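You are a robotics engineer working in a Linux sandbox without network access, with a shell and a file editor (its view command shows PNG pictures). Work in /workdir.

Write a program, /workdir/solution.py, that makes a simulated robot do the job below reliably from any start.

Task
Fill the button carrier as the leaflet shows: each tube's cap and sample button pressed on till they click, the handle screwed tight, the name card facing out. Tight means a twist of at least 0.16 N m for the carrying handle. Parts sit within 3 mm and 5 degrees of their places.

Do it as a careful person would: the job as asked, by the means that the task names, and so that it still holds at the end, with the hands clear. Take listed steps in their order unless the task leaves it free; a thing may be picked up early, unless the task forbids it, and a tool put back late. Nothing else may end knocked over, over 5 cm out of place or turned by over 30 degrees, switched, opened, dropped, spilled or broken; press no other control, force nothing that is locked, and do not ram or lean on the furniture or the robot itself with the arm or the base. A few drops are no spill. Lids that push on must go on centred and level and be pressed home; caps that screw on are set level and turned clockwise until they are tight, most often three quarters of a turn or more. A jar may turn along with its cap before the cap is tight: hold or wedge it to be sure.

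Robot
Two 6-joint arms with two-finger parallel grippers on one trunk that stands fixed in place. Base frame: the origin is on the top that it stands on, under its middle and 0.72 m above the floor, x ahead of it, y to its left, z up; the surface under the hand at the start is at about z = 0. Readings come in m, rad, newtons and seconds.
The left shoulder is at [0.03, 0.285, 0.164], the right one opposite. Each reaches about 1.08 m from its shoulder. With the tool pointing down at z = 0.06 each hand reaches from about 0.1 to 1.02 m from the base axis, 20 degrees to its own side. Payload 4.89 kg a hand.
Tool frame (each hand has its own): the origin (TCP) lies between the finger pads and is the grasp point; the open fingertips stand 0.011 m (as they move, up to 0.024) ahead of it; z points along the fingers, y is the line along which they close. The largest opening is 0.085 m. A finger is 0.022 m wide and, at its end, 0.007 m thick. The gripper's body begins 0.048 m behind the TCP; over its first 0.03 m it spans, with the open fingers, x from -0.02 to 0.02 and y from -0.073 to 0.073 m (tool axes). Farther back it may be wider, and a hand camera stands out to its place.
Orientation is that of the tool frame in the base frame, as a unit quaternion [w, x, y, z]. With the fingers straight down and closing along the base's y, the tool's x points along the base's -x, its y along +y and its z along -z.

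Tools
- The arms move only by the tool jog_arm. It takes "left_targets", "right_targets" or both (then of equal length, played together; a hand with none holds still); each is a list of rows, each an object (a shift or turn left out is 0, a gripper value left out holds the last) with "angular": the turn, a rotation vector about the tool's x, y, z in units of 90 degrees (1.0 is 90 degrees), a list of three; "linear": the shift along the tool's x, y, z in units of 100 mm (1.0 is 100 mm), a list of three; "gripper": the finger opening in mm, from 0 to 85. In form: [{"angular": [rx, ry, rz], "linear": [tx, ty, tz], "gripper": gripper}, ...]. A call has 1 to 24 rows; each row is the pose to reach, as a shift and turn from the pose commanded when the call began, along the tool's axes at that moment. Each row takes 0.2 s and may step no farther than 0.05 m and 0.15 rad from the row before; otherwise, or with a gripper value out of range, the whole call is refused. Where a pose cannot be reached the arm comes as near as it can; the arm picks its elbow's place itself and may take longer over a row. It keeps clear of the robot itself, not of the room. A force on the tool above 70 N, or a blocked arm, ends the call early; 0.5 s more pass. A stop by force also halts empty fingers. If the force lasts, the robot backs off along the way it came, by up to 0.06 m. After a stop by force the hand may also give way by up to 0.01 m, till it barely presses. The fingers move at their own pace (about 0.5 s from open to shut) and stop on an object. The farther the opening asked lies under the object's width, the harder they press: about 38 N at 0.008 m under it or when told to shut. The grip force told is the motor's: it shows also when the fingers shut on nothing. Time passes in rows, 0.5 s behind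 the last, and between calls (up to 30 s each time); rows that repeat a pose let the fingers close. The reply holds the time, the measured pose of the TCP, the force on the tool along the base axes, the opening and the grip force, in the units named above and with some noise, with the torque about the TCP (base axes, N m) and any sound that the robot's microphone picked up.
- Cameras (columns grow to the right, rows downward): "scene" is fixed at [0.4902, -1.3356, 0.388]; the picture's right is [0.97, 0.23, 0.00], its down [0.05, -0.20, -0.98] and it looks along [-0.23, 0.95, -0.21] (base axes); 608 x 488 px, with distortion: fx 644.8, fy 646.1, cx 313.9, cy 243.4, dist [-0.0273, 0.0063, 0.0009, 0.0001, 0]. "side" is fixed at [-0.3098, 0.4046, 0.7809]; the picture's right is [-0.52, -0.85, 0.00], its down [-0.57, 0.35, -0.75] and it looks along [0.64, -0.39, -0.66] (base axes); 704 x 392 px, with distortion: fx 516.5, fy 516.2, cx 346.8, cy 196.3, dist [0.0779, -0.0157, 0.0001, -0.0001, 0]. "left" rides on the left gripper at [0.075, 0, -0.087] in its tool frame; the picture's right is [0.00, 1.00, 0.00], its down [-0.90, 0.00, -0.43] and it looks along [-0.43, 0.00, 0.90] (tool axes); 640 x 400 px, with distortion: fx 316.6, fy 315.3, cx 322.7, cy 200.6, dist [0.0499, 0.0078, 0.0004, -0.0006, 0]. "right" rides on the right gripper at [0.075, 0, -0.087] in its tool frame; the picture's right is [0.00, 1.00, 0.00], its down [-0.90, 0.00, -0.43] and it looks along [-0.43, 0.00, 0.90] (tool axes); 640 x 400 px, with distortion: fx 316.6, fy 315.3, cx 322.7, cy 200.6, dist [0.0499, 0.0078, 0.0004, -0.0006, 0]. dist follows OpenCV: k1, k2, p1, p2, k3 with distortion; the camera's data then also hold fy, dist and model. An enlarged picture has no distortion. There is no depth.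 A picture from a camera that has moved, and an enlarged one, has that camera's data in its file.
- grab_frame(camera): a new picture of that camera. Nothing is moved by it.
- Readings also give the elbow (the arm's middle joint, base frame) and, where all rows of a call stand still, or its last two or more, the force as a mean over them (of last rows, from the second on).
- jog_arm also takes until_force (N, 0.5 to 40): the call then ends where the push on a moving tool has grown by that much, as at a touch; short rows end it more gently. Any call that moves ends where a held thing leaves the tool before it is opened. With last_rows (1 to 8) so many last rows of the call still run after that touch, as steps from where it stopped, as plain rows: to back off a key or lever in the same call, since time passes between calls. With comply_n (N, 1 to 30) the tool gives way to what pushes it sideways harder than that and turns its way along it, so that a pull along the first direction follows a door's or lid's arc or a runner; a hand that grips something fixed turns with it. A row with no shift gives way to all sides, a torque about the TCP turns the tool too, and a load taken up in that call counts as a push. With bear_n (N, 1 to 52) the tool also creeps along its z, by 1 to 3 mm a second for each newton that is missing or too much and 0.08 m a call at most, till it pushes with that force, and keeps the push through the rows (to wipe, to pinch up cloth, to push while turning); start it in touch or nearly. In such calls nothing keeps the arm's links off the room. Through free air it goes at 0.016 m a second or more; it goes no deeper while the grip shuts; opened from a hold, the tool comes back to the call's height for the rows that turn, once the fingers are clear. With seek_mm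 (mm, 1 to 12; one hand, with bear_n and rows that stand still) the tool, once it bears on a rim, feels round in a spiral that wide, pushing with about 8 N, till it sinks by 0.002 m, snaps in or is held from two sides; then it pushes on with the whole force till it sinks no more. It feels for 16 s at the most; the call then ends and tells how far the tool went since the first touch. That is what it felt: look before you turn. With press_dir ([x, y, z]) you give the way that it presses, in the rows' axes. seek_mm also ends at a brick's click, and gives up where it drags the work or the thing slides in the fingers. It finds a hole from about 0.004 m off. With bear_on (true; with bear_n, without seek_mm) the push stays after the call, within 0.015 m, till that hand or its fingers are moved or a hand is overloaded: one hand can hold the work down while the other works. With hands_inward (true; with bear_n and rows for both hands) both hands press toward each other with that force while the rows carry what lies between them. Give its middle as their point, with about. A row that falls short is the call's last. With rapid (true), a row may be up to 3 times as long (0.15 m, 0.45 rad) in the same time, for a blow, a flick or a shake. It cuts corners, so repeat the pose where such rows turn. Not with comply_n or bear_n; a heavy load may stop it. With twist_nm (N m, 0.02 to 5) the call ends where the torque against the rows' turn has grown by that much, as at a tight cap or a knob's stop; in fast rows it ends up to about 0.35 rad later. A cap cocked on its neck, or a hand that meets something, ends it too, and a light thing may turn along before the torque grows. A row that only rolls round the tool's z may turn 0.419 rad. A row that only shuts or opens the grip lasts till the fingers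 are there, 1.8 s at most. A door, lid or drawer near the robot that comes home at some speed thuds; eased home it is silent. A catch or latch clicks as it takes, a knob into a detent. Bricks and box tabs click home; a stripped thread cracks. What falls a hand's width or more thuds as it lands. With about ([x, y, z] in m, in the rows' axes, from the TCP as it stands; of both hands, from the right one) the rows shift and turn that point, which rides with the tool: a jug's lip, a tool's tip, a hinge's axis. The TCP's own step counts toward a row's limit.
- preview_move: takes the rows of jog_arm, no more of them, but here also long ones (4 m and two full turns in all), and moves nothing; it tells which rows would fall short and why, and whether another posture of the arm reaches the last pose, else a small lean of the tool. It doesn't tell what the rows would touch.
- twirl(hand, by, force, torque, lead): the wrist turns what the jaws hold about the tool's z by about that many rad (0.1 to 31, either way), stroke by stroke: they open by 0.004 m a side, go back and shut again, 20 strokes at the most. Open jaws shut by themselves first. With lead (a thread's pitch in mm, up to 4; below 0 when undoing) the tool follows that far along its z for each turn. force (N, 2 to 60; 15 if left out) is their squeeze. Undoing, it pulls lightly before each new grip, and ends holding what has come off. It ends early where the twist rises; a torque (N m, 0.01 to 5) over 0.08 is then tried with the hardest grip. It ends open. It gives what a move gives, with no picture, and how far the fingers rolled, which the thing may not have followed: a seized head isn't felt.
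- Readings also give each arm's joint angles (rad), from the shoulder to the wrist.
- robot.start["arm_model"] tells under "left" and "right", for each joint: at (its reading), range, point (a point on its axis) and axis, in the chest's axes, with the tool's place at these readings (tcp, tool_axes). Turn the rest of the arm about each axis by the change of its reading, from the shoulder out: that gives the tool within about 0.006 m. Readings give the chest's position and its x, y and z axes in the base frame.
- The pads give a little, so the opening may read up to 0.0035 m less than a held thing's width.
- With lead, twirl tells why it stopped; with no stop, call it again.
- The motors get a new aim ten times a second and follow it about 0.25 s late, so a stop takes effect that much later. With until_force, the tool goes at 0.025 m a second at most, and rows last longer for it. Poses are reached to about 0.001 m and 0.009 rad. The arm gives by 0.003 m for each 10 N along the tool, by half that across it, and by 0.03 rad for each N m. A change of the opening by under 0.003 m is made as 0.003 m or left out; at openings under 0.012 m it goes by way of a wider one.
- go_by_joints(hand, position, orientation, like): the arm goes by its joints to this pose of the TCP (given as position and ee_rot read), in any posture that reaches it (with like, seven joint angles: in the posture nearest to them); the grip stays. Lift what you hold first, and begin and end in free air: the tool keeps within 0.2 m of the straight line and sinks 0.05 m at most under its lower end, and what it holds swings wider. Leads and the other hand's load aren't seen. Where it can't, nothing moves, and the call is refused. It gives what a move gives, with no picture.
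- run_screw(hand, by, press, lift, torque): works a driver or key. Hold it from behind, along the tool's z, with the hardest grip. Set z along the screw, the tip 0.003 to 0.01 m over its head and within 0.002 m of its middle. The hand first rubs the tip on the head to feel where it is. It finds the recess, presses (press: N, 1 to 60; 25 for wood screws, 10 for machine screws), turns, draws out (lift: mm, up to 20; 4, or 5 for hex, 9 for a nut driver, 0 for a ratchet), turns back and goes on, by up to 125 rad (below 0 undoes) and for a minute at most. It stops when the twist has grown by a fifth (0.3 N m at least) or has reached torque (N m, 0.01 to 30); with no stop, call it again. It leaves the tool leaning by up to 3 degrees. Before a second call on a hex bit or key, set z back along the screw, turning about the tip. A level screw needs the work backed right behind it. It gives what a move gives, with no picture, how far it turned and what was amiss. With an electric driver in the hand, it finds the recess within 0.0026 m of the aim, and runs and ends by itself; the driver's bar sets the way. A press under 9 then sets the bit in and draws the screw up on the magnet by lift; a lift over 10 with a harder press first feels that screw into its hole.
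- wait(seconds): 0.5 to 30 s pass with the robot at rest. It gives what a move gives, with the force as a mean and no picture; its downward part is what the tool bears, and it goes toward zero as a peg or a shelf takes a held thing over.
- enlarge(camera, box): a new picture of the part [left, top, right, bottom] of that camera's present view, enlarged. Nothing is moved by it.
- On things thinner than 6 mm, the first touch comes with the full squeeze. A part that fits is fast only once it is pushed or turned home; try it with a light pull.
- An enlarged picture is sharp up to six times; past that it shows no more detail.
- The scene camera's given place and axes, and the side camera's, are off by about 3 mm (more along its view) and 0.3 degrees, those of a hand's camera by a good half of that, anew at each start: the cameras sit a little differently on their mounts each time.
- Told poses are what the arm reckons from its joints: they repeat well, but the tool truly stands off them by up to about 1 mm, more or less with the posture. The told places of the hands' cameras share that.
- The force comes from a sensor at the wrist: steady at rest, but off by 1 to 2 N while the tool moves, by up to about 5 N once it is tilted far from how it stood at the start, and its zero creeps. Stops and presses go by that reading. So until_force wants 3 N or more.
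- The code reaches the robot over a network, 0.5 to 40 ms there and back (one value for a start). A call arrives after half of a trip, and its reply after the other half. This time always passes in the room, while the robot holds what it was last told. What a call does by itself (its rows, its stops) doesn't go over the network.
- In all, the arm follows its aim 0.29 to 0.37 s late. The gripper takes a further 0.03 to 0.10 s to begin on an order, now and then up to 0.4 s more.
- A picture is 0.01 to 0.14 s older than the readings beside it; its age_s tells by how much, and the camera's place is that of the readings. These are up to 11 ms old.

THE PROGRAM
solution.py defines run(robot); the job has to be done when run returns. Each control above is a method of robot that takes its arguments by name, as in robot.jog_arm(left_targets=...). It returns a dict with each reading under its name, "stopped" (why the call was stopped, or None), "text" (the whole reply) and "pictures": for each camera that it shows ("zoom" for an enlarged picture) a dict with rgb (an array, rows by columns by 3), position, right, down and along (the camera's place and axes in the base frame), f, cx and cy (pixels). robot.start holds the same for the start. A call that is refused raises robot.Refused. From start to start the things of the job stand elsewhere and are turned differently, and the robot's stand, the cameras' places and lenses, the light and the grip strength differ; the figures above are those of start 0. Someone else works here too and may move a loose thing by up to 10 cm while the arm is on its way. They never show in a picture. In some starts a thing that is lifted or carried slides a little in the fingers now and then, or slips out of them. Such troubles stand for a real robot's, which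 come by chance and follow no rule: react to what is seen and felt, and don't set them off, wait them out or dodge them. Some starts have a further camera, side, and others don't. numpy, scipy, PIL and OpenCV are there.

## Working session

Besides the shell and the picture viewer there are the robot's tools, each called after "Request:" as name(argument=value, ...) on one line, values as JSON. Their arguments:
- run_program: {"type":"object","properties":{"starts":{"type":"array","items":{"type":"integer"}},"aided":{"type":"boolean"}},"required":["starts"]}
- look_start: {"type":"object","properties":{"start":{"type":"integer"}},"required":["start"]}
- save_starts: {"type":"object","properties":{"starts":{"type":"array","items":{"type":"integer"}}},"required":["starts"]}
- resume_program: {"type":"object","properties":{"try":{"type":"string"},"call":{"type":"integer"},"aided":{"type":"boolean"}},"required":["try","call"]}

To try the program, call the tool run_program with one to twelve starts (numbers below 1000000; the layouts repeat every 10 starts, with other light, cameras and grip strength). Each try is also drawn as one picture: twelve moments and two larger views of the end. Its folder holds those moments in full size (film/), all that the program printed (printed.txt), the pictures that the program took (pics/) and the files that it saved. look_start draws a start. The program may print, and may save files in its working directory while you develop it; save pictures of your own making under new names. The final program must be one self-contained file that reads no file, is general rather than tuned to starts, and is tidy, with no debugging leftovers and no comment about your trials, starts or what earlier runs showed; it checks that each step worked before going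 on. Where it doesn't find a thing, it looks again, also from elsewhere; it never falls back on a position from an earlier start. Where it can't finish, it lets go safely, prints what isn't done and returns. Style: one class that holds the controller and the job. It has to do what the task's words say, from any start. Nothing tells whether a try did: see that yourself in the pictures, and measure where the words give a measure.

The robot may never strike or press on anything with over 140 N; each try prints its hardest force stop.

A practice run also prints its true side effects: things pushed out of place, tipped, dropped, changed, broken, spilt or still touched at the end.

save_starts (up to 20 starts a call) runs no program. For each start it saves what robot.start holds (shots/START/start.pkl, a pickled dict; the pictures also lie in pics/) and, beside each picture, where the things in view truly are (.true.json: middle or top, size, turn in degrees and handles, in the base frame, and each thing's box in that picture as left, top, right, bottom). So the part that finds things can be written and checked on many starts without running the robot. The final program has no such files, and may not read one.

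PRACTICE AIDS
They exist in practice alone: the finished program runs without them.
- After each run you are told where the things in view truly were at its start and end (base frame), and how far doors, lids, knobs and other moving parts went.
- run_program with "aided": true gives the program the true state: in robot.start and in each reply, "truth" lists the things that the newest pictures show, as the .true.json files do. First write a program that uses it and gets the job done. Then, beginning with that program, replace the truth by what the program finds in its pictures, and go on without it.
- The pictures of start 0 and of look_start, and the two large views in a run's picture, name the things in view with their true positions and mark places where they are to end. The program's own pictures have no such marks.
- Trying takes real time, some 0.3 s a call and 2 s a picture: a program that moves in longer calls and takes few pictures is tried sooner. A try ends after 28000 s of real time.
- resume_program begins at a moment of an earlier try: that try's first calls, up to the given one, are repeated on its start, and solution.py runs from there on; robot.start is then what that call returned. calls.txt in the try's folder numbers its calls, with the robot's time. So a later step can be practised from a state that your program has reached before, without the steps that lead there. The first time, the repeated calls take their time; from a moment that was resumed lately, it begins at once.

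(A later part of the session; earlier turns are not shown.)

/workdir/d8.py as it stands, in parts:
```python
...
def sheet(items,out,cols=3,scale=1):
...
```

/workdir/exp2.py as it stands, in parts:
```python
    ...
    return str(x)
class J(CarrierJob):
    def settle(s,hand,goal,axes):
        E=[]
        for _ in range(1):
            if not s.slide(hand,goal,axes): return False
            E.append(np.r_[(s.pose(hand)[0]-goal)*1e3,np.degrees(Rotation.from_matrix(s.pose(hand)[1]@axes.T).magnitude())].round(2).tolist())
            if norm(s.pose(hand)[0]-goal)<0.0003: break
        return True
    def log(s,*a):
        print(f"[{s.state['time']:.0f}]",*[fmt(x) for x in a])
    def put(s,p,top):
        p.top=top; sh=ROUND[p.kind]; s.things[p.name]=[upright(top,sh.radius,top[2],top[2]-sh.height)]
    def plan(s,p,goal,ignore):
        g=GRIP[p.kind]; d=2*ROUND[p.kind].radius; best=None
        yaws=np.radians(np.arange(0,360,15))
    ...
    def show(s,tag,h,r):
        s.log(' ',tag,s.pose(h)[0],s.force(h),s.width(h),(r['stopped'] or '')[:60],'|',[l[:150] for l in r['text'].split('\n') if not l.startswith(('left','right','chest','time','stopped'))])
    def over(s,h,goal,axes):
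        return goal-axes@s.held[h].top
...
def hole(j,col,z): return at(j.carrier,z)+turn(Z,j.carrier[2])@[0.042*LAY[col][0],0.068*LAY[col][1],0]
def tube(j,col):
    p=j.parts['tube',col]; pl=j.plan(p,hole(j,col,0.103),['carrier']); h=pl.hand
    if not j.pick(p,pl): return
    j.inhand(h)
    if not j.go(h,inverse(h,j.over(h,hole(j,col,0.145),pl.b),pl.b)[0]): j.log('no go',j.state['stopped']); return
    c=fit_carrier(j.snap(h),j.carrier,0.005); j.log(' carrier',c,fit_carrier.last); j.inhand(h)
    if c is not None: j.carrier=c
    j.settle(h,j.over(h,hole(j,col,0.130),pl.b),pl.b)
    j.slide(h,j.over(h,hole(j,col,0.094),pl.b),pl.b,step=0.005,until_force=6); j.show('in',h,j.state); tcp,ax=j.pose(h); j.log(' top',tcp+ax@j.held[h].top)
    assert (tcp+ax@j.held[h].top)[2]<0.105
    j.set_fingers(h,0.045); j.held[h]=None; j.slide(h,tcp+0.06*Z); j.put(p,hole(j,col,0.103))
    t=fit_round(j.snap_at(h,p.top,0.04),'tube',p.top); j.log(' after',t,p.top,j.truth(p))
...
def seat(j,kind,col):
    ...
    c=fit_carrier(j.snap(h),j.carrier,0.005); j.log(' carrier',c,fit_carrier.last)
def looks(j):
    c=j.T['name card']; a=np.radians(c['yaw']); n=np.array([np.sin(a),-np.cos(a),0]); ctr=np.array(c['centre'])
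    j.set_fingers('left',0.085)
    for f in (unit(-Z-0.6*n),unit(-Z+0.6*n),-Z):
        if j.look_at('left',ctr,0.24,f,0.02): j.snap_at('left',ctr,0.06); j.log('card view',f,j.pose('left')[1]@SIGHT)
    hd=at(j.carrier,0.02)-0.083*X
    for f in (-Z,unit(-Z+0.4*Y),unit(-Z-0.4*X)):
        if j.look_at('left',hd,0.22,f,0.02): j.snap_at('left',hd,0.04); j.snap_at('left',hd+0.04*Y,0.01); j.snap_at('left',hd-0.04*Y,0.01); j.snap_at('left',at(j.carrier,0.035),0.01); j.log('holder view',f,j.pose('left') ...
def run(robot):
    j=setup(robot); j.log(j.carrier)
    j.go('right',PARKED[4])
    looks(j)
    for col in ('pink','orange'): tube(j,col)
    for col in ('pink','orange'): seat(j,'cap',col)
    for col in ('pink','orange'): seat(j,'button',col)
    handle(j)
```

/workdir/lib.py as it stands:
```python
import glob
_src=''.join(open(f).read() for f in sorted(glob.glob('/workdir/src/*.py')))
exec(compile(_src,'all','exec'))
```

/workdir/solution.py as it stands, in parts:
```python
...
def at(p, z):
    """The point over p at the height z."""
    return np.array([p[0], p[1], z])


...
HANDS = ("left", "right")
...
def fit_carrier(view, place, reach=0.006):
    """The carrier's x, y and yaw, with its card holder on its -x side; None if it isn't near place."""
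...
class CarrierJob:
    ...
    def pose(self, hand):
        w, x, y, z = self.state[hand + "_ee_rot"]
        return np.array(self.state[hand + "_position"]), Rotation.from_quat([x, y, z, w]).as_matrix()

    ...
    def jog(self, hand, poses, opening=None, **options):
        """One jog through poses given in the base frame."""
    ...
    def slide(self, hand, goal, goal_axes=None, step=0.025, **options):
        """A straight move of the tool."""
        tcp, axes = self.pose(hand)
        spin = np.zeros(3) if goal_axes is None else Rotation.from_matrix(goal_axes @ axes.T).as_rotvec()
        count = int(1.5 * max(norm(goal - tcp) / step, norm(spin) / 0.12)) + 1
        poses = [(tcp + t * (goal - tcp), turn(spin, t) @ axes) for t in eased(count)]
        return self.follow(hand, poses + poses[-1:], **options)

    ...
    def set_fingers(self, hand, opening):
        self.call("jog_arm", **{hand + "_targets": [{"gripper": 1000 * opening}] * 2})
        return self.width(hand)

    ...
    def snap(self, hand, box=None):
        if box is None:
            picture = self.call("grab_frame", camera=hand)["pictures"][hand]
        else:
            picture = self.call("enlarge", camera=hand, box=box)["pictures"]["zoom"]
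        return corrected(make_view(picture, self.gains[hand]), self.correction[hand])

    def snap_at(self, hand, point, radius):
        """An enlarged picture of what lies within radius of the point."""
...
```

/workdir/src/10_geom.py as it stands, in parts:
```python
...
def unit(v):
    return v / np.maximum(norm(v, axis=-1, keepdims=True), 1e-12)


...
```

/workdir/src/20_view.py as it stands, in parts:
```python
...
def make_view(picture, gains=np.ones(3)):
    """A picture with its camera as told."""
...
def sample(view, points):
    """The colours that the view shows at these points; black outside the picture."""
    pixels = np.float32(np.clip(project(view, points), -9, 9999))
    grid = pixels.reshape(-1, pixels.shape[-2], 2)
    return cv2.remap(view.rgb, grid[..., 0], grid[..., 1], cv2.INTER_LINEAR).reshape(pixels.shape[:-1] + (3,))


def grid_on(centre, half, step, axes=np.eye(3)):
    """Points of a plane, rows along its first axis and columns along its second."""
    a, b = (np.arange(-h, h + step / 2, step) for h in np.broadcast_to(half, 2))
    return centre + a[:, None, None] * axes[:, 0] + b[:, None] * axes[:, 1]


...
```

View /workdir/v/a.png

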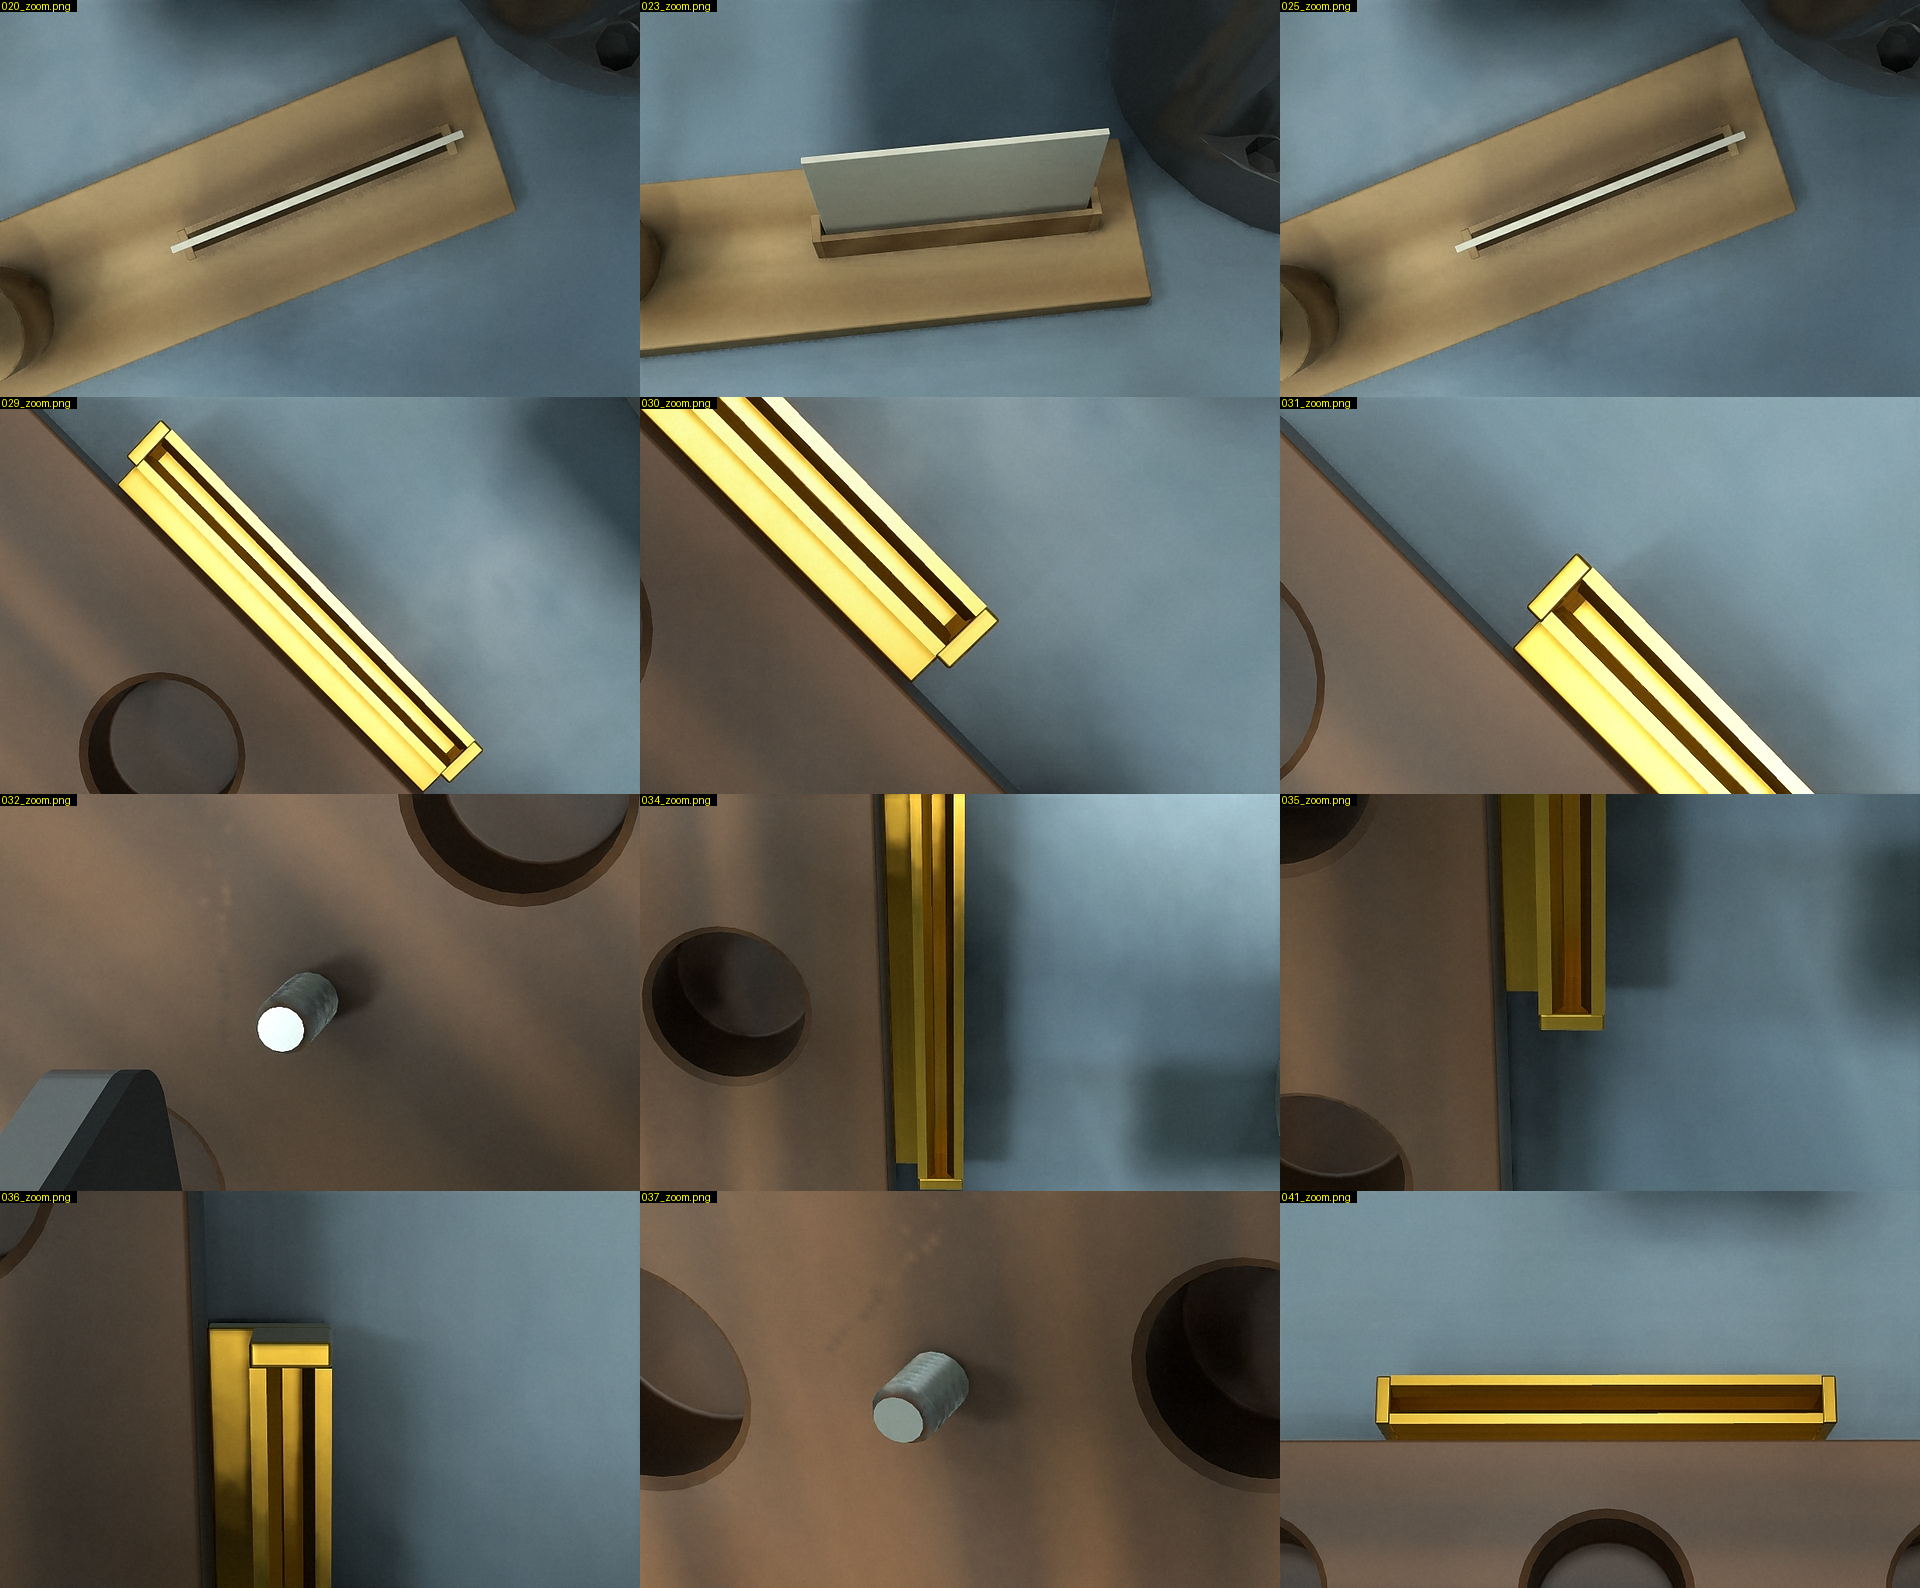

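```bash
cd /workdir; cat > t13.py <<'E'
from lib import *; from d8 import *
np.set_printoptions(precision=2,suppress=True,linewidth=190)
P='runs/011_start20/pics/%03d_zoom.png'
V={k:make_view(pic(P%k)) for k in (29,30,31,32,34,35,36,37,41,42,43,44)}
items=[]
for z in (0.018,0.022):
  for k in (29,30,31,35,36,41):
    g=grid_on(np.array([0.126,-0.025,z]),(0.012,0.052),0.0001); im=np.uint8(np.clip(sample(V[k],g),0,1)*255).copy()
    for c in (95,945): cv2.line(im,(c,0),(c,60),(255,0,0))
    cv2.line(im,(0,120),(60,120),(255,0,0))
    items.append((f'{k} z{z}',im))
sheet(items[:6]+items[6:],'v/a.png',2,0.9)
def ray(v,uv):
    return unit(v.axes@np.r_[(np.array(uv)-v.lens[:2,2])/np.diag(v.lens)[:2],1])
def tri(L):
    A=sum(np.eye(3)-np.outer(d,d) for d in [ray(V[k],uv) for k,uv in L]); b=sum((np.eye(3)-np.outer(ray(V[k],uv),ray(V[k],uv)))@V[k].eye for k,uv in L); return np.linalg.solve(A,b)*1e3
print('stud',tri([(32,(281,235)),(37,(258,228))]))
print('corner+y outer',tri([(30,(358,224)),(35,(324,236))]), 'corner -y',tri([(31,(297,157)),(36,(330,153))]))
E
python3 t13.py
```

```text
stud [210.38 -26.15  43.05]
corner+y outer [122.41  20.13  20.26] corner -y [122.04 -71.64  20.4 ]
```

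View /workdir/v/a.png

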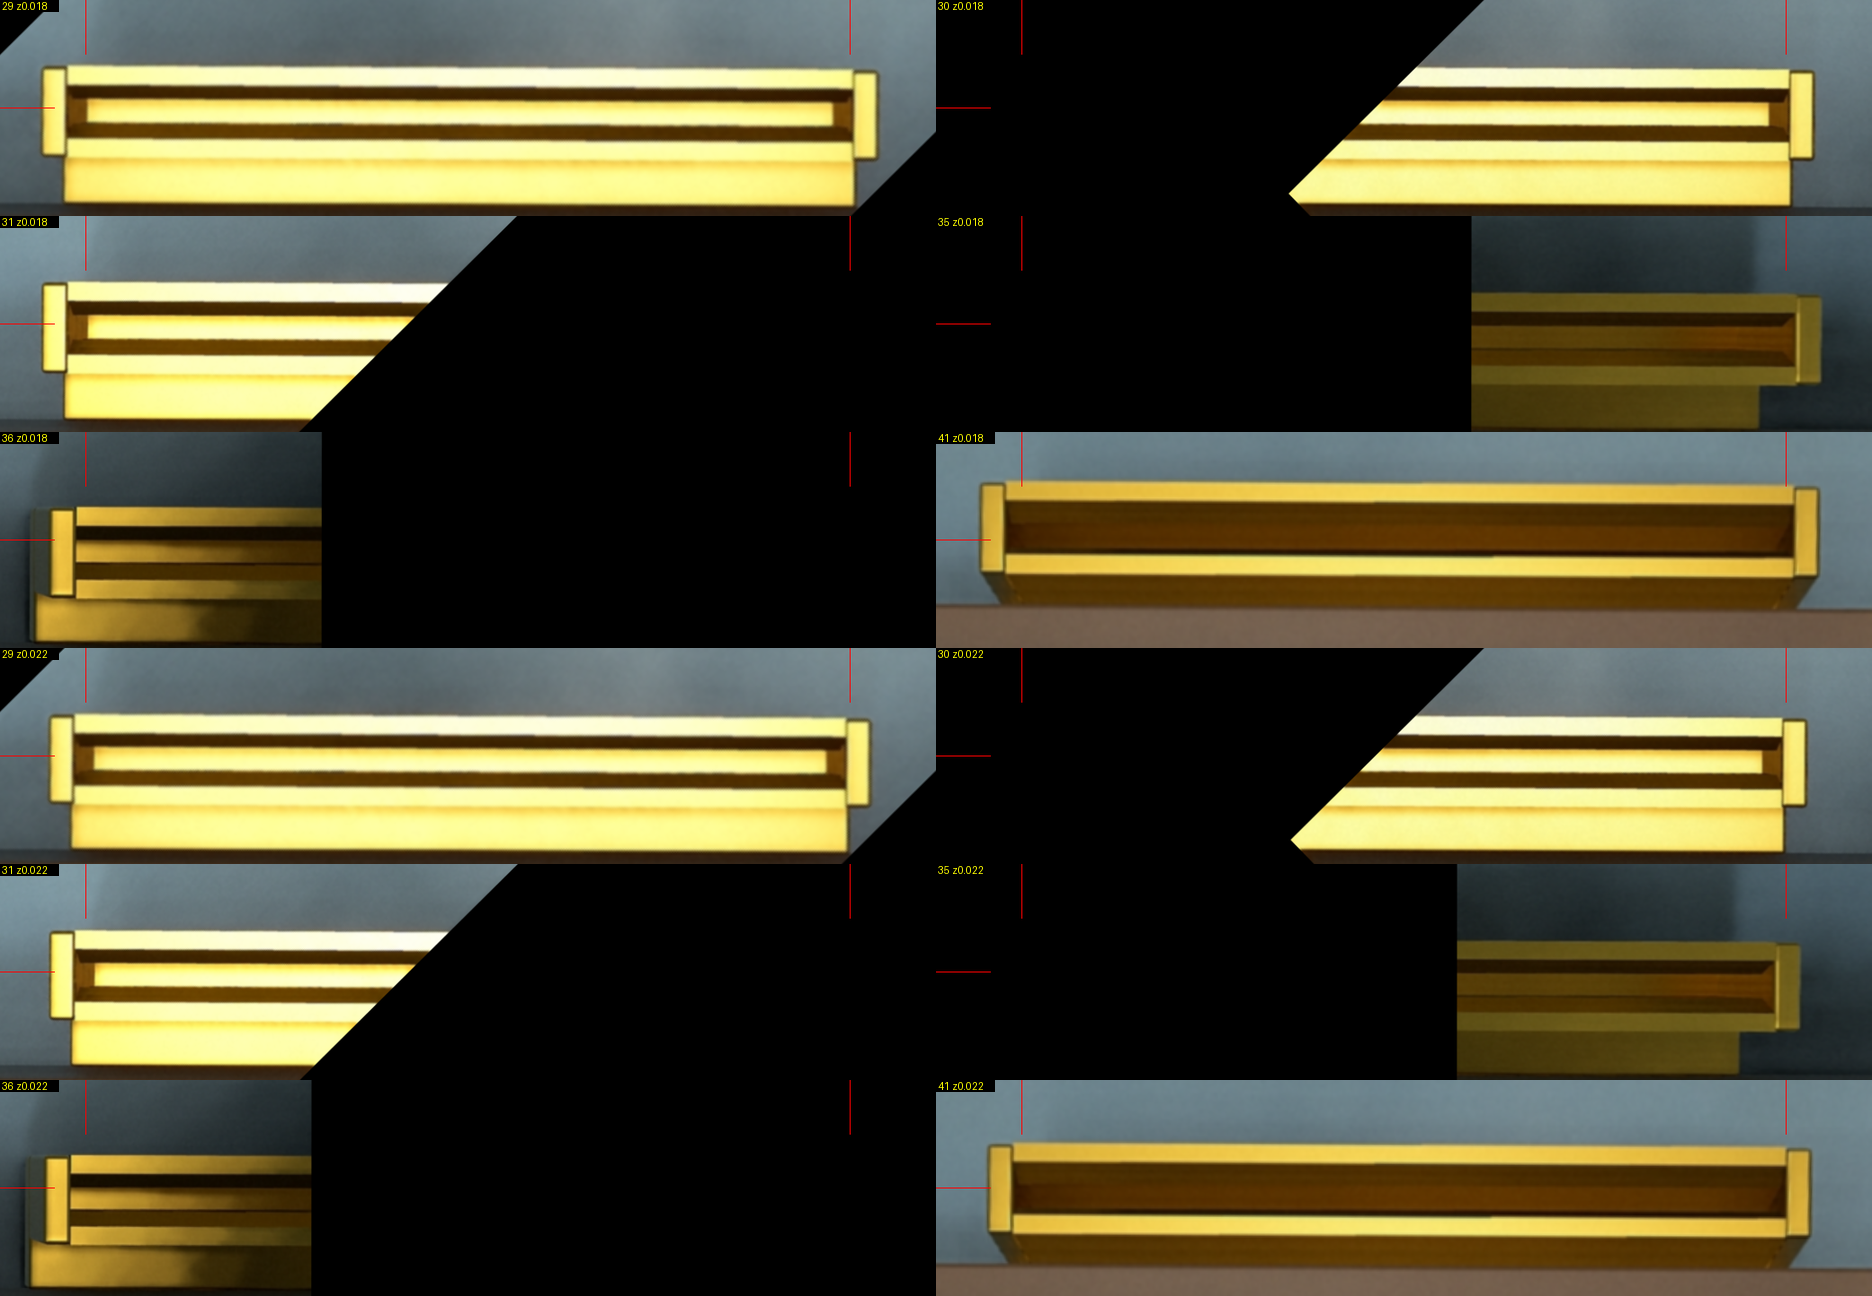

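```bash
cd /workdir; cat > exp3.py <<'E'
def run(robot):
    j=J(robot); h='left'; j.show('start',h,j.state)
    r=j.jog(h,[j.pose(h)]*4,bear_n=10,seek_mm=3); j.show('seek',h,r); print(r['text'],[k for k in r if not k.startswith(('left','right','chest'))])
    j.slide(h,at(j.pose(h)[0],0.088),step=0.004,until_force=6); j.show('in',h,j.state)
    p0,ax=j.pose(h); j.slide(h,p0+0.001*Z); v=j.snap(h); j.log(fit_carrier(v,np.array([0.21,-0.025,0])))
    for F in (4,8,14):
        j.slide(h,p0+0.001*Z+0.012*Y,ax,step=0.002,until_force=F); j.show('side',h,j.state); v=j.snap(h); j.log(fit_carrier(v,np.array([0.21,-0.025,0]),0.012))
        j.slide(h,p0+0.001*Z,ax)
    j.set_fingers(h,0.05); j.slide(h,p0+0.08*Z,ax); v=j.snap(h); j.log(fit_carrier(v,np.array([0.21,-0.025,0]),0.012))
E
sed -i 's/^def run(robot):/def run_full(robot):/' exp2.py; cat src/*.py exp2.py exp3.py > solution.py
```

```text
(no output)
```

Request:
resume_program(try="011_start20", call=71, aided=true)

```text
start 20: the program crashed; ended at 94 s after 0 calls; force stops 0; side effects: tubes orange is still touched; picture: runs/012_start20/film.png
truly, at the start (base frame, m): pink button tube middle [0.281, 0.287, 0.053], turned -105.0 degrees; yellow button tube middle [0.33, 0.203, 0.053], turned -105.0 degrees; teal button tube middle [0.263, 0.221, 0.053], turned -105.0 degrees; blue button tube middle [0.366, 0.334, 0.053], turned -105.0 degrees; purple button tube middle [0.299, 0.353, 0.053], turned -105.0 degrees; orange button tube middle [0.348, 0.269, 0.053], turned -105.0 degrees; name card middle [0.099, 0.274, 0.033], turned -98.0 degrees; pink cap middle [0.224, -0.29, 0.01], turned 165.0 degrees; pink sample button middle [0.302, -0.296, 0.018], turned -177.0 degrees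; yellow cap middle [0.168, -0.373, 0.01], turned -160.0 degrees; yellow sample button middle [0.308, -0.396, 0.018], turned -177.0 degrees; teal cap middle [0.232, -0.169, 0.01], turned -173.0 degrees; teal sample button middle [0.299, -0.247, 0.018], turned -177.0 degrees; blue cap middle [0.092, -0.276, 0.01], turned 170.0 degrees; blue sample button middle [0.31, -0.446, 0.018], turned -177.0 degrees; purple cap middle [0.238, -0.352, 0.01], turned -180.0 degrees
truly, at the end (base frame, m): pink button tube middle [0.251, 0.043, 0.056], turned -150.0 degrees; yellow button tube middle [0.33, 0.203, 0.053], turned -105.0 degrees; teal button tube middle [0.263, 0.221, 0.053], turned -105.0 degrees; blue button tube middle [0.366, 0.334, 0.053], turned -105.0 degrees; purple button tube middle [0.299, 0.353, 0.053], turned -105.0 degrees; orange button tube middle [0.166, -0.094, 0.076], turned -165.0 degrees; name card middle [0.099, 0.274, 0.033], turned -98.0 degrees; pink cap middle [0.224, -0.29, 0.01], turned 165.0 degrees; pink sample button middle [0.302, -0.296, 0.018], turned -177.0 degrees; yellow cap middle [0.168, -0.373, 0.01], turned -160.0 degrees; yellow sample button middle [0.308, -0.396, 0.018], turned -177.0 degrees; teal cap middle [0.232, -0.169, 0.01], turned -173.0 degrees; teal sample button middle [0.299, -0.247, 0.018], turned -177.0 degrees; blue cap middle [0.092, -0.276, 0.01], turned 170.0 degrees; blue sample button middle [0.31, -0.446, 0.018], turned -177.0 degrees; purple cap middle [0.238, -0.352, 0.01], turned -180.0 degrees
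Traceback (most recent call last):
  File "solution.py", line 954, in run
    j=J(robot); h='left'; j.show('start',h,j.state)
  File "solution.py", line 502, in __init__
    view, (tcp, axes) = make_view(robot.start["pictures"][hand]), self.pose(hand)
                                  ~~~~~~~~~~~~~~~~~~~~~~~^^^^^^
KeyError: 'left'
```

```bash
cd /workdir; python3 - <<'E'
s=open('exp2.py').read()
s=s.replace("class J(CarrierJob):\n","""class J(CarrierJob):
    def __init__(s,robot):
        P=robot.start.setdefault('pictures',{})
        for h in HANDS:
            if h not in P: P[h]=robot.grab_frame(camera=h)['pictures'][h]
        super().__init__(robot)
""")
open('exp2.py','w').write(s)
E
cat src/*.py exp2.py exp3.py > solution.py
```

```text
(no output)
```

Request:
resume_program(try="011_start20", call=71, aided=true)

```text
start 20: the program ran to its end; ended at 121 s after 18 calls; force stops 0; side effects: none; picture: runs/013_start20/film.png
truly, at the start (base frame, m): pink button tube middle [0.281, 0.287, 0.053], turned -105.0 degrees; yellow button tube middle [0.33, 0.203, 0.053], turned -105.0 degrees; teal button tube middle [0.263, 0.221, 0.053], turned -105.0 degrees; blue button tube middle [0.366, 0.334, 0.053], turned -105.0 degrees; purple button tube middle [0.299, 0.353, 0.053], turned -105.0 degrees; orange button tube middle [0.348, 0.269, 0.053], turned -105.0 degrees; name card middle [0.099, 0.274, 0.033], turned -98.0 degrees; pink cap middle [0.224, -0.29, 0.01], turned 165.0 degrees; pink sample button middle [0.302, -0.296, 0.018], turned -177.0 degrees; yellow cap middle [0.168, -0.373, 0.01], turned -160.0 degrees; yellow sample button middle [0.308, -0.396, 0.018], turned -177.0 degrees; teal cap middle [0.232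, -0.169, 0.01], turned -173.0 degrees; teal sample button middle [0.299, -0.247, 0.018], turned -177.0 degrees; blue cap middle [0.092, -0.276, 0.01], turned 170.0 degrees; blue sample button middle [0.31, -0.446, 0.018], turned -177.0 degrees; purple cap middle [0.238, -0.352, 0.01], turned -180.0 degrees
truly, at the end (base frame, m): pink button tube middle [0.253, 0.048, 0.056], turned -151.0 degrees; yellow button tube middle [0.33, 0.203, 0.053], turned -105.0 degrees; teal button tube middle [0.263, 0.221, 0.053], turned -105.0 degrees; blue button tube middle [0.366, 0.334, 0.053], turned -105.0 degrees; purple button tube middle [0.299, 0.353, 0.053], turned -105.0 degrees; orange button tube middle [0.167, -0.086, 0.056], turned -166.0 degrees; name card middle [0.099, 0.274, 0.033], turned -98.0 degrees; pink cap middle [0.224, -0.29, 0.01], turned 165.0 degrees; pink sample button middle [0.302, -0.296, 0.018], turned -177.0 degrees; yellow cap middle [0.168, -0.373, 0.01], turned -160.0 degrees; yellow sample button middle [0.308, -0.396, 0.018], turned -177.0 degrees; teal cap middle [0.232, -0.169, 0.01], turned -173.0 degrees; teal sample button middle [0.299, -0.247, 0.018], turned -177.0 degrees; blue cap middle [0.092, -0.276, 0.01], turned 170.0 degrees; blue sample button middle [0.31, -0.446, 0.018], turned -177.0 degrees; purple cap middle [0.238, -0.352, 0.01], turned -180.0 degrees
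[94]   start (0.1671 -0.0937 0.1146) (1.2 0.7 0.6) 0.0287 stopped in row 6 (left hand): the force on the tool changed  | []
[106]   seek (0.1680 -0.0890 0.0947) (-0.2000 -0.8 1.0) 0.0287 stopped in row 4 (left hand): it sank and bears again, or is | [the left tool went since the first touch: [0.0005, 0.0046, 0.0002]]
time: 105.6
left_position: [0.168, -0.089, 0.0947]
left_ee_rot: [0.0, 0.258, 0.966, -0.015]
left_ft_force: [-0.2, -0.8, 1.0]
left_mean force: [2.21, 1.04, 6.55]
left_torque: [-0.03, 0.09, -0.01]
left_grip_width: 0.0287
left_finger_force: 19.7
left_joint angles: [1.093, 0.213, 0.0, 2.033, 2.271, 1.552, 0.571]
left_elbow: [0.0949, 0.3371, 0.5789]
right_position: [-0.0422, -0.7355, 0.4991]
right_ee_rot: [0.002, 0.912, 0.411, 0.001]
right_ft_force: [0.3, -0.1, -0.6]
right_mean force: [0.3, -0.07, -0.35]
right_torque: [0.0, 0.05, -0.01]
right_grip_width: 0.0851
right_finger_force: 0.2
right_joint angles: [-2.304, -0.351, 0.0, 1.449, 1.098, 1.567, -0.007]
right_elbow: [0.1629, -0.316, 0.5629]
left joints allow a turn about the tool's z of: [3.491, -2.443]
the left tool went since the first touch: [0.0005, 0.0046, 0.0002]
chest position: [-0.0001, 0.0002, 0.164]
chest axes: [[1.0, 0.0, 0.0], [0.0, 1.0, 0.0], [0.0, 0.0, 1.0]]
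stopped in row 4 (left hand): it sank and bears again, or is held from two sides; the commanded pose is now the measured one ['stopped', 'text', 'time', 'the left tool went since the first touch', 'stopped in row 4 (left hand)', 'truth', 'pictures']
[107]   in (0.1681 -0.0893 0.0945) (0.5000 -1.0 0.5000) 0.0287 stopped in row 3 (left hand): the force on the tool changed  | []
[108] (0.2090 -0.0248 0.0006)
[110]   side (0.1677 -0.0889 0.0957) (-0.4000 -2.6 0.1000) 0.0287 stopped in row 5 (left hand): the force on the tool changed  | []
[110] (0.2087 -0.0248 0.0004)
[113]   side (0.1673 -0.0852 0.0963) (-0.6 1.0 0.6) 0.0287 stopped in row 7 (left hand): the force on the tool changed  | []
[113] (0.2091 -0.0217 -0.0146)
[117]   side (0.1672 -0.0810 0.0960) (-0.9 -8.3 1.0) 0.0287  | []
[117] (0.2091 -0.0188 -0.0216)
[121] (0.2084 -0.0188 -0.0216)
```

```bash
cd /workdir; python3 - <<'E'
s=open('exp2.py').read()
s=s.replace("step=0.005,until_force=6); j.show('in'","step=0.005,until_force=12); j.show('in'")
s=s.replace("    looks(j)\n","").replace("for col in ('pink','orange'): seat(j,'cap',col)","for col in ('pink','orange'): seat(j,'cap',col)")
s=s.replace("    j.settle(h,j.over(h,hole(j,col,0.130),pl.b),pl.b)\n","    j.settle(h,j.over(h,hole(j,col,0.135),pl.b),pl.b); j.snap_at(h,hole(j,col,0.04),0.03)\n")
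s=s.replace("r['text'].split('\\n') if not l.startswith(('left','right','chest','time','stopped'))","r['text'].split('\\n') if not l.startswith(('left','right','chest','time','stopped','the left tool'))")
open('exp2.py','w').write(s)
E
(cat src/*.py exp2.py; echo "run=run_full") > solution.py
```

```text
(no output)
```

Request:
run_program(starts=[20], aided=true)

```text
start 20: the program ran to its end; ended at 388 s after 193 calls; force stops 0; side effects: none; picture: runs/014_start20/film.png
truly, at the start (base frame, m): pink button tube middle [0.281, 0.287, 0.053], turned -105.0 degrees; yellow button tube middle [0.33, 0.203, 0.053], turned -105.0 degrees; teal button tube middle [0.263, 0.221, 0.053], turned -105.0 degrees; blue button tube middle [0.366, 0.334, 0.053], turned -105.0 degrees; purple button tube middle [0.299, 0.353, 0.053], turned -105.0 degrees; orange button tube middle [0.348, 0.269, 0.053], turned -105.0 degrees; name card middle [0.099, 0.274, 0.033], turned -98.0 degrees; pink cap middle [0.224, -0.29, 0.01], turned 165.0 degrees; pink sample button middle [0.302, -0.296, 0.018], turned -177.0 degrees; yellow cap middle [0.168, -0.373, 0.01], turned -160.0 degrees; yellow sample button middle [0.308, -0.396, 0.018], turned -177.0 degrees; teal cap middle [0.232, -0.169, 0.01], turned -173.0 degrees; teal sample button middle [0.299, -0.247, 0.018], turned -177.0 degrees; blue cap middle [0.092, -0.276, 0.01], turned 170.0 degrees; blue sample button middle [0.31, -0.446, 0.018], turned -177.0 degrees; purple cap middle [0.238, -0.352, 0.01], turned -180.0 degrees
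truly, at the end (base frame, m): pink button tube middle [0.251, 0.042, 0.056], turned -149.0 degrees; yellow button tube middle [0.33, 0.203, 0.053], turned -105.0 degrees; teal button tube middle [0.263, 0.221, 0.053], turned -105.0 degrees; blue button tube middle [0.366, 0.334, 0.053], turned -105.0 degrees; purple button tube middle [0.299, 0.353, 0.053], turned -105.0 degrees; orange button tube middle [0.167, -0.094, 0.056], turned -163.0 degrees; name card middle [0.099, 0.274, 0.033], turned -98.0 degrees; pink cap middle [0.251, 0.042, 0.101], turned 180.0 degrees; pink sample button middle [0.251, 0.042, 0.111], turned -163.0 degrees; yellow cap middle [0.168, -0.373, 0.01], turned -160.0 degrees; yellow sample button middle [0.308, -0.396, 0.018], turned -177.0 degrees; teal cap middle [0.232, -0.169, 0.01], turned -173.0 degrees; teal sample button middle [0.299, -0.247, 0.018], turned -177.0 degrees; blue cap middle [0.092, -0.276, 0.01], turned 170.0 degrees; blue sample button middle [0.31, -0.446, 0.018], turned -177.0 degrees; purple cap middle [0.238, -0.352, 0.01], turned -180.0 degrees
ft hand): the force on the tool changed  | []
[232]   tipz 0.1183
[233]   press15 (0.1692 -0.0939 0.1410) (-0.3000 1.2 13.4) 0  | [heard: snap]
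[233]   tipz 0.117 [stopped text time heard truth pictures]
[236]   again 0.1173 (-0.1000 0.3000 1.5)
[239]  after (0.1688 -0.0932 0.1160) (0.1685 -0.0925 0.1160) None
[239] PICK None handle right tilt 0 yaw [90 60] (0.0148 0.0668)
[254]  seen (0.0809 0.1624 0.1480) [0.6333 2.775] None
[258]  down True (-0.0004 -0.0001 -0.0001) (-0.0002 0.0005 0.0000) [0.65 3.234]
[260]  grip 0.0315 20.4 (-0.3000 -0.1000 0.0000)
[262]  lift True None 0.0315 (0.3000 0.4000 -1.9)
[262]  inhand (-0.0012 0.0011 -0.0000) -0.0002751 [0.5667 2.499] exp (0.0813 0.1620 0.1985) None
[265]  carrier (0.2082 -0.0245 -0.0007) [0.3216 1.977]
[265]  inhand (0.0008 0.0003 0.0000) -6.277e-05 [0.6 2.797] exp (0.2115 -0.0235 0.2091) None
[269]   touch (0.2105 -0.0239 0.1746) (3.2 4.7 -2.8) 0.0311 stopped in row 9 (right hand): the force on the tool changed | []
[269]  top (0.2100 -0.0232 0.1750) (0.9 -0.1240 2.1 2.0 1.6 -0.1590)
[312]   twirl (0.2090 -0.0264 0.1728) (0.5000 -0.1000 -0.2000) 0.0476  | [fingers rolled: 12.008 strokes: 5]
time: 311.6
left_position: [0.3123, 0.2011, 0.4993]
left_ee_rot: [-0.003, 0.149, 0.989, 0.001]
left_ft_force: [0.3, -0.6, 0.1]
left_mean force: [0.48, -0.43, 0.17]
left_torque: [0.08, 0.05, 0.0]
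left_grip_width: 0.05
left_finger_force: 0.0
left_joint angles: [0.302, -0.34, 0.0, 1.442, 1.094, 1.571, 0.003]
left_elbow: [-0.0782, 0.456, 0.5651]
right_position: [0.209, -0.0264, 0.1728]
right_ee_rot: [0.006, 0.688, 0.725, 0.0]
right_ft_force: [0.5, -0.1, -0.2]
right_mean force: [0.17, -0.07, -0.39]
right_torque: [0.01, 0.07, -0.02]
right_grip_width: 0.0476
right_finger_force: 0.1
right_joint angles: [0.89, -0.124, 0.0, 2.147, 2.019, 1.581, 2.409]
right_elbow: [0.021, -0.4571, 0.5859]
chest position: [-0.0001, 0.0002, 0.164]
chest axes: [[1.0, 0.0, 0.0], [0.0, 1.0, 0.0], [0.0, 0.0, 1.0]]
fingers rolled: 12.008
strokes: 5 [0.01, 0.07, -0.02] [ 0.89  -0.124  2.147  2.019  1.581  2.409]
[363]   twirl (0.2091 -0.0259 0.1691) (0.4000 0.3000 -0.4000) 0.0476  | [fingers rolled: 12.008 strokes: 5]
 [-0.04, 0.08, -0.02] [ 0.894 -0.112  2.14   2.014  1.583  1.838]
[385]   twirl (0.2089 -0.0255 0.1692) (0.4000 0.2000 -0.4000) 0.0469 the twist at the wrist rose to the torque asked for | [fingers rolled: 0.89 strokes: 3]
 [-0.02, 0.06, -0.01] [ 0.894 -0.113  2.143  2.019  1.583 -0.154]
[388]  carrier (0.2071 -0.0277 0.0006) [0.3713 1.96]
```

```bash
cd /workdir; cut -c1-260 runs/014_start20/printed.txt | grep -v "^\(left\|right\|chest\)" | head -120
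```

```text
[12] cal True (0.0009 0.0005 0.0005)
[16] cal True (0.0012 0.0009 0.0008)
[16] (0.2067 -0.0262 -0.0040)
[20] PICK pink tube left tilt 0 yaw [0 315] (0.0159 0.0830)
[24]  seen (0.2810 0.2878 0.1000) [0.8417 4.091] [[0.281 0.287 0.053] 0]
[29]  down True (0.0003 -0.0002 0.0001) (0.0002 -0.0003 0.0000) [0.8333 3.168]
[35]  grip 0.0287 6.1 (0.1000 0.0000 0.4000)
[37]  lift True None 0.0287 (0.5000 0.0000 -0.6)
[37]  inhand (0.0002 0.0001 0.0000) -9.537e-05 [0.9083 3.117] exp (0.2806 0.2877 0.1498) [[0.28 0.287 0.102] 0]
[42]  carrier (0.2102 -0.0243 -0.0023) [0.5526 2.532]
[42]  inhand (-0.0003 0.0002 -0.0000) -3.516e-05 [0.8083 3.154] exp (0.2498 0.0412 0.1432) [[0.25 0.041 0.096] 0]
[46]   in (0.2528 0.0429 0.0932) (0.9 -0.5000 1.5) 0.0283 stopped in row 13 (left hand): the force on the tool changed | []
[46]  top (0.2530 0.0434 0.1014)
[49]  after (0.2525 0.0440 0.1030) (0.2523 0.0436 0.1030) [[0.252 0.044 0.056] 0]
[49] PICK orange tube left tilt 0 yaw [0 300] (0.0150 0.0731)
[56]  seen (0.3485 0.2691 0.1000) [0.9 4.538] [[0.348 0.269 0.053] 0]
[60]  down True (0.0004 0.0003 -0.0002) (-0.0001 0.0002 0.0000) [0.925 4.134]
[62]  grip 0.0287 6.1 (0.4000 -0.6 1.1)
[64]  lift True None 0.0287 (0.1000 0.0000 -0.3000)
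[64]  inhand (-0.0002 0.0004 -0.0000) -7.998e-05 [0.9583 3.365] exp (0.3486 0.2684 0.1497) [[0.348 0.268 0.102] 0]
[69]  carrier (0.2102 -0.0249 -0.0040) [0.5205 3.001]
[69]  inhand (0.0000 0.0000 0.0000) -2.317e-36 [0.8083 3.162] exp (0.1684 -0.0923 0.1446) [[0.168 -0.092 0.097] 0]
[74]   in (0.1681 -0.0935 0.0924) (0.8 -0.8 1.2) 0.0283 stopped in row 13 (left hand): the force on the tool changed | []
[74]  top (0.1680 -0.0933 0.1008)
[77]  after (0.1686 -0.0927 0.1030) (0.1680 -0.0927 0.1030) [[0.168 -0.093 0.056] 0]
[77] PICK pink cap left tilt 0 yaw [300 315] (0.0174 0.0669)
[81]  seen (0.2243 -0.2892 0.0190) [1 5.682] [[0.224 -0.29 0.01] 0]
[85]  down True (0.0002 0.0002 -0.0003) (0.0000 0.0000 0.0000) [1 8.051]
[87]  grip 0.0357 20.5 (0.6 0.1000 0.8)
[89]  lift True None 0.0357 (0.7 -0.3000 -0.4000)
[93]  target (0.2523 0.0436 0.1030) [0.6917 4.144] [[0.252 0.044 0.056] 0]
[93]  inhand (0.0000 0.0006 -0.0000) -5.732e-05 [0.9167 5.727] exp (0.2515 0.0433 0.1794) [[0.252 0.043 0.17] 0]
[97]   touch (0.2521 0.0433 0.1182) (0.0000 0.0000 1.6) 0.0357 stopped in row 11 (left hand): the force on the tool changed | []
[97]  top (0.2525 0.0434 0.1115)
[99]   bear (0.2523 0.0431 0.1180) (-0.4000 1.0 9.0) 0.0357  | []
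[99]  top (0.2527 0.0432 0.1113)
[102]  released (0.2526 0.0438 0.1113) (0.2527 0.0432 0.1113) [[0.252 0.043 0.102] 0]
[106]   ptouch (0.2531 0.0435 0.1350) (0.6 -0.2000 1.7) 0 stopped in row 7 (left hand): the force on the tool changed  | []
[106]   tipz 0.111
[108]   press15 (0.2534 0.0428 0.1350) (0.0000 1.0 16.7) 0  | []
[108]   tipz 0.111 [stopped text time truth pictures]
[109]   press25 (0.2538 0.0423 0.1348) (-0.6 1.8 24.1) 0  | []
[109]   tipz 0.1108 [stopped text time truth pictures]
[111]   press35 (0.2538 0.0424 0.1338) (-1.6 3.0 34.5) 0  | [heard: snap]
[111]   tipz 0.1098 [stopped text time heard truth pictures]
[113]   again 0.1103 (1.2 -0.3000 2.3)
[116]  after (0.2525 0.0433 0.1105) (0.2523 0.0436 0.1105) [[0.252 0.043 0.101] 0]
[116] PICK orange cap left tilt 0 yaw [285 300] (0.0174 0.0669)
[121]  seen (0.0709 -0.1802 0.0190) [1 5.205] None
[125]  down True (-0.0010 -0.0004 -0.0002) (-0.0003 0.0002 0.0000) [0.9667 7.164]
[127]  grip 0.0367 19.8 (0.5000 -0.1000 1.0)
[129]  lift True None 0.0367 (0.5000 0.1000 -0.2000)
[131]  target (0.1685 -0.0925 0.1030) [0.7333 4.046] [[0.168 -0.093 0.056] 0]
[131]  inhand (0.0003 -0.0007 0.0000) -9.683e-05 [0.9333 6.357] exp (0.1682 -0.0923 0.1791) None
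[136]   touch (0.1683 -0.0925 0.1180) (0.0000 -0.5000 2.0) 0.0367 stopped in row 12 (left hand): the force on the tool changed | []
[136]  top (0.1684 -0.0920 0.1113)
[137]   bear (0.1685 -0.0929 0.1178) (-0.2000 0.2000 7.9) 0.0367  | []
[137]  top (0.1686 -0.0924 0.1111)
[140]  released (0.1687 -0.0925 0.1111) (0.1686 -0.0924 0.1111) None
[145]   ptouch (0.1685 -0.0929 0.1349) (0.3000 0.0000 1.8) 0 stopped in row 7 (left hand): the force on the tool changed  | []
[145]   tipz 0.1109
[146]   press15 (0.1687 -0.0933 0.1346) (-0.1000 0.9 12.9) 0  | []
[146]   tipz 0.1106 [stopped text time truth pictures]
[148]   press25 (0.1689 -0.0936 0.1337) (-0.9 2.9 24.6) 0  | [heard: snap]
[148]   tipz 0.1097 [stopped text time heard truth pictures]
[150]   again 0.11 (0.1000 0.0000 1.8)
[153]  after (0.1685 -0.0925 0.1105) (0.1685 -0.0925 0.1105) None
[153] PICK pink button left tilt 0 yaw [300 315] (0.0196 0.0711)
[158]  seen (0.3020 -0.2959 0.0240) [0.8333 2.966] [[0.302 -0.296 0.018] 0]
[162]  down True (-0.0003 -0.0004 -0.0000) (0.0000 0.0000 0.0000) [0.6333 3.532]
[168]  grip 0.0227 5.8 (0.1000 0.0000 0.9)
[170]  lift True None 0.0227 (0.6 0.1000 -0.1000)
[174]  target (0.2523 0.0436 0.1105) [0.9833 6.007] [[0.252 0.043 0.101] 0]
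[174]  inhand (0.0001 0.0003 -0.0000) -0.0001709 [0.8333 3.31] exp (0.2522 0.0434 0.1792) [[0.252 0.043 0.173] 0]
[178]   touch (0.2525 0.0431 0.1371) (0.2000 -0.6 0.5000) 0.0227 stopped in row 9 (left hand): the force on the tool changed  | []
[178]  top (0.2528 0.0438 0.1180)
[181]  released None (0.2528 0.0438 0.1180) [[0.253 0.043 0.112] 0]
[185]   ptouch (0.2530 0.0437 0.1425) (0.4000 0.0000 1.9) 0 stopped in row 7 (left hand): the force on the tool changed  | []
[185]   tipz 0.1185
[187]   press15 (0.2532 0.0430 0.1409) (-0.3000 1.0 13.7) 0  | [heard: snap]
[187]   tipz 0.1169 [stopped text time heard truth pictures]
[189]   again 0.1172 (0.6 -0.5000 2.1)
[192]  after (0.2531 0.0426 0.1160) (0.2523 0.0436 0.1160) [[0.252 0.043 0.111] 0]
[192] PICK orange button left tilt 0 yaw [300 300] (0.0153 0.0824)
[204]  seen (0.3058 -0.3466 0.0240) [0.85 2.169] None
[209]  down True (-0.0006 -0.0002 0.0001) (-0.0008 0.0010 0.0000) [0.6167 2.262]
[215]  grip 0.0227 5.4 (1.0 0.1000 1.1)
[217]  lift True None 0.0227 (0.4000 -0.4000 0.3000)
[220]  target (0.1685 -0.0925 0.1105) [0.9167 5.999] None
[220]  inhand (0.0009 0.0000 -0.0000) -0.0001783 [0.7833 2.646] exp (0.1686 -0.0924 0.1818) None
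[224]   touch (0.1687 -0.0939 0.1371) (0.3000 -0.3000 0.2000) 0.0227 stopped in row 9 (left hand): the force on the tool changed  | []
[224]  top (0.1688 -0.0930 0.1181)
[227]  released (0.1688 -0.0924 0.1181) (0.1688 -0.0930 0.1181) None
[232]   ptouch (0.1689 -0.0929 0.1423) (-0.3000 -0.4000 2.0) 0 stopped in row 7 (left hand): the force on the tool changed  | []
[232]   tipz 0.1183
[233]   press15 (0.1692 -0.0939 0.1410) (-0.3000 1.2 13.4) 0  | [heard: snap]
[233]   tipz 0.117 [stopped text time heard truth pictures]
[236]   again 0.1173 (-0.1000 0.3000 1.5)
[239]  after (0.1688 -0.0932 0.1160) (0.1685 -0.0925 0.1160) None
[239] PICK None handle right tilt 0 yaw [90 60] (0.0148 0.0668)
[254]  seen (0.0809 0.1624 0.1480) [0.6333 2.775] None
[258]  down True (-0.0004 -0.0001 -0.0001) (-0.0002 0.0005 0.0000) [0.65 3.234]
[260]  grip 0.0315 20.4 (-0.3000 -0.1000 0.0000)
[262]  lift True None 0.0315 (0.3000 0.4000 -1.9)
[262]  inhand (-0.0012 0.0011 -0.0000) -0.0002751 [0.5667 2.499] exp (0.0813 0.1620 0.1985) None
[265]  carrier (0.2082 -0.0245 -0.0007) [0.3216 1.977]
[265]  inhand (0.0008 0.0003 0.0000) -6.277e-05 [0.6 2.797] exp (0.2115 -0.0235 0.2091) None
[269]   touch (0.2105 -0.0239 0.1746) (3.2 4.7 -2.8) 0.0311 stopped in row 9 (right hand): the force on the tool changed | []
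[269]  top (0.2100 -0.0232 0.1750) (0.9 -0.1240 2.1 2.0 1.6 -0.1590)
[312]   twirl (0.2090 -0.0264 0.1728) (0.5000 -0.1000 -0.2000) 0.0476  | [fingers rolled: 12.008 strokes: 5]
time: 311.6
fingers rolled: 12.008
strokes: 5 [0.01, 0.07, -0.02] [ 0.89  -0.124  2.147  2.019  1.581  2.409]
[363]   twirl (0.2091 -0.0259 0.1691) (0.4000 0.3000 -0.4000) 0.0476  | [fingers rolled: 12.008 strokes: 5]
 [-0.04, 0.08, -0.02] [ 0.894 -0.112  2.14   2.014  1.583  1.838]
[385]   twirl (0.2089 -0.0255 0.1692) (0.4000 0.2000 -0.4000) 0.0469 the twist at the wrist rose to the torque asked for | [fingers rolled: 0.89 strokes: 3]
 [-0.02, 0.06, -0.01] [ 0.894 -0.113  2.143  2.019  1.583 -0.154]
[388]  carrier (0.2071 -0.0277 0.0006) [0.3713 1.96]
```

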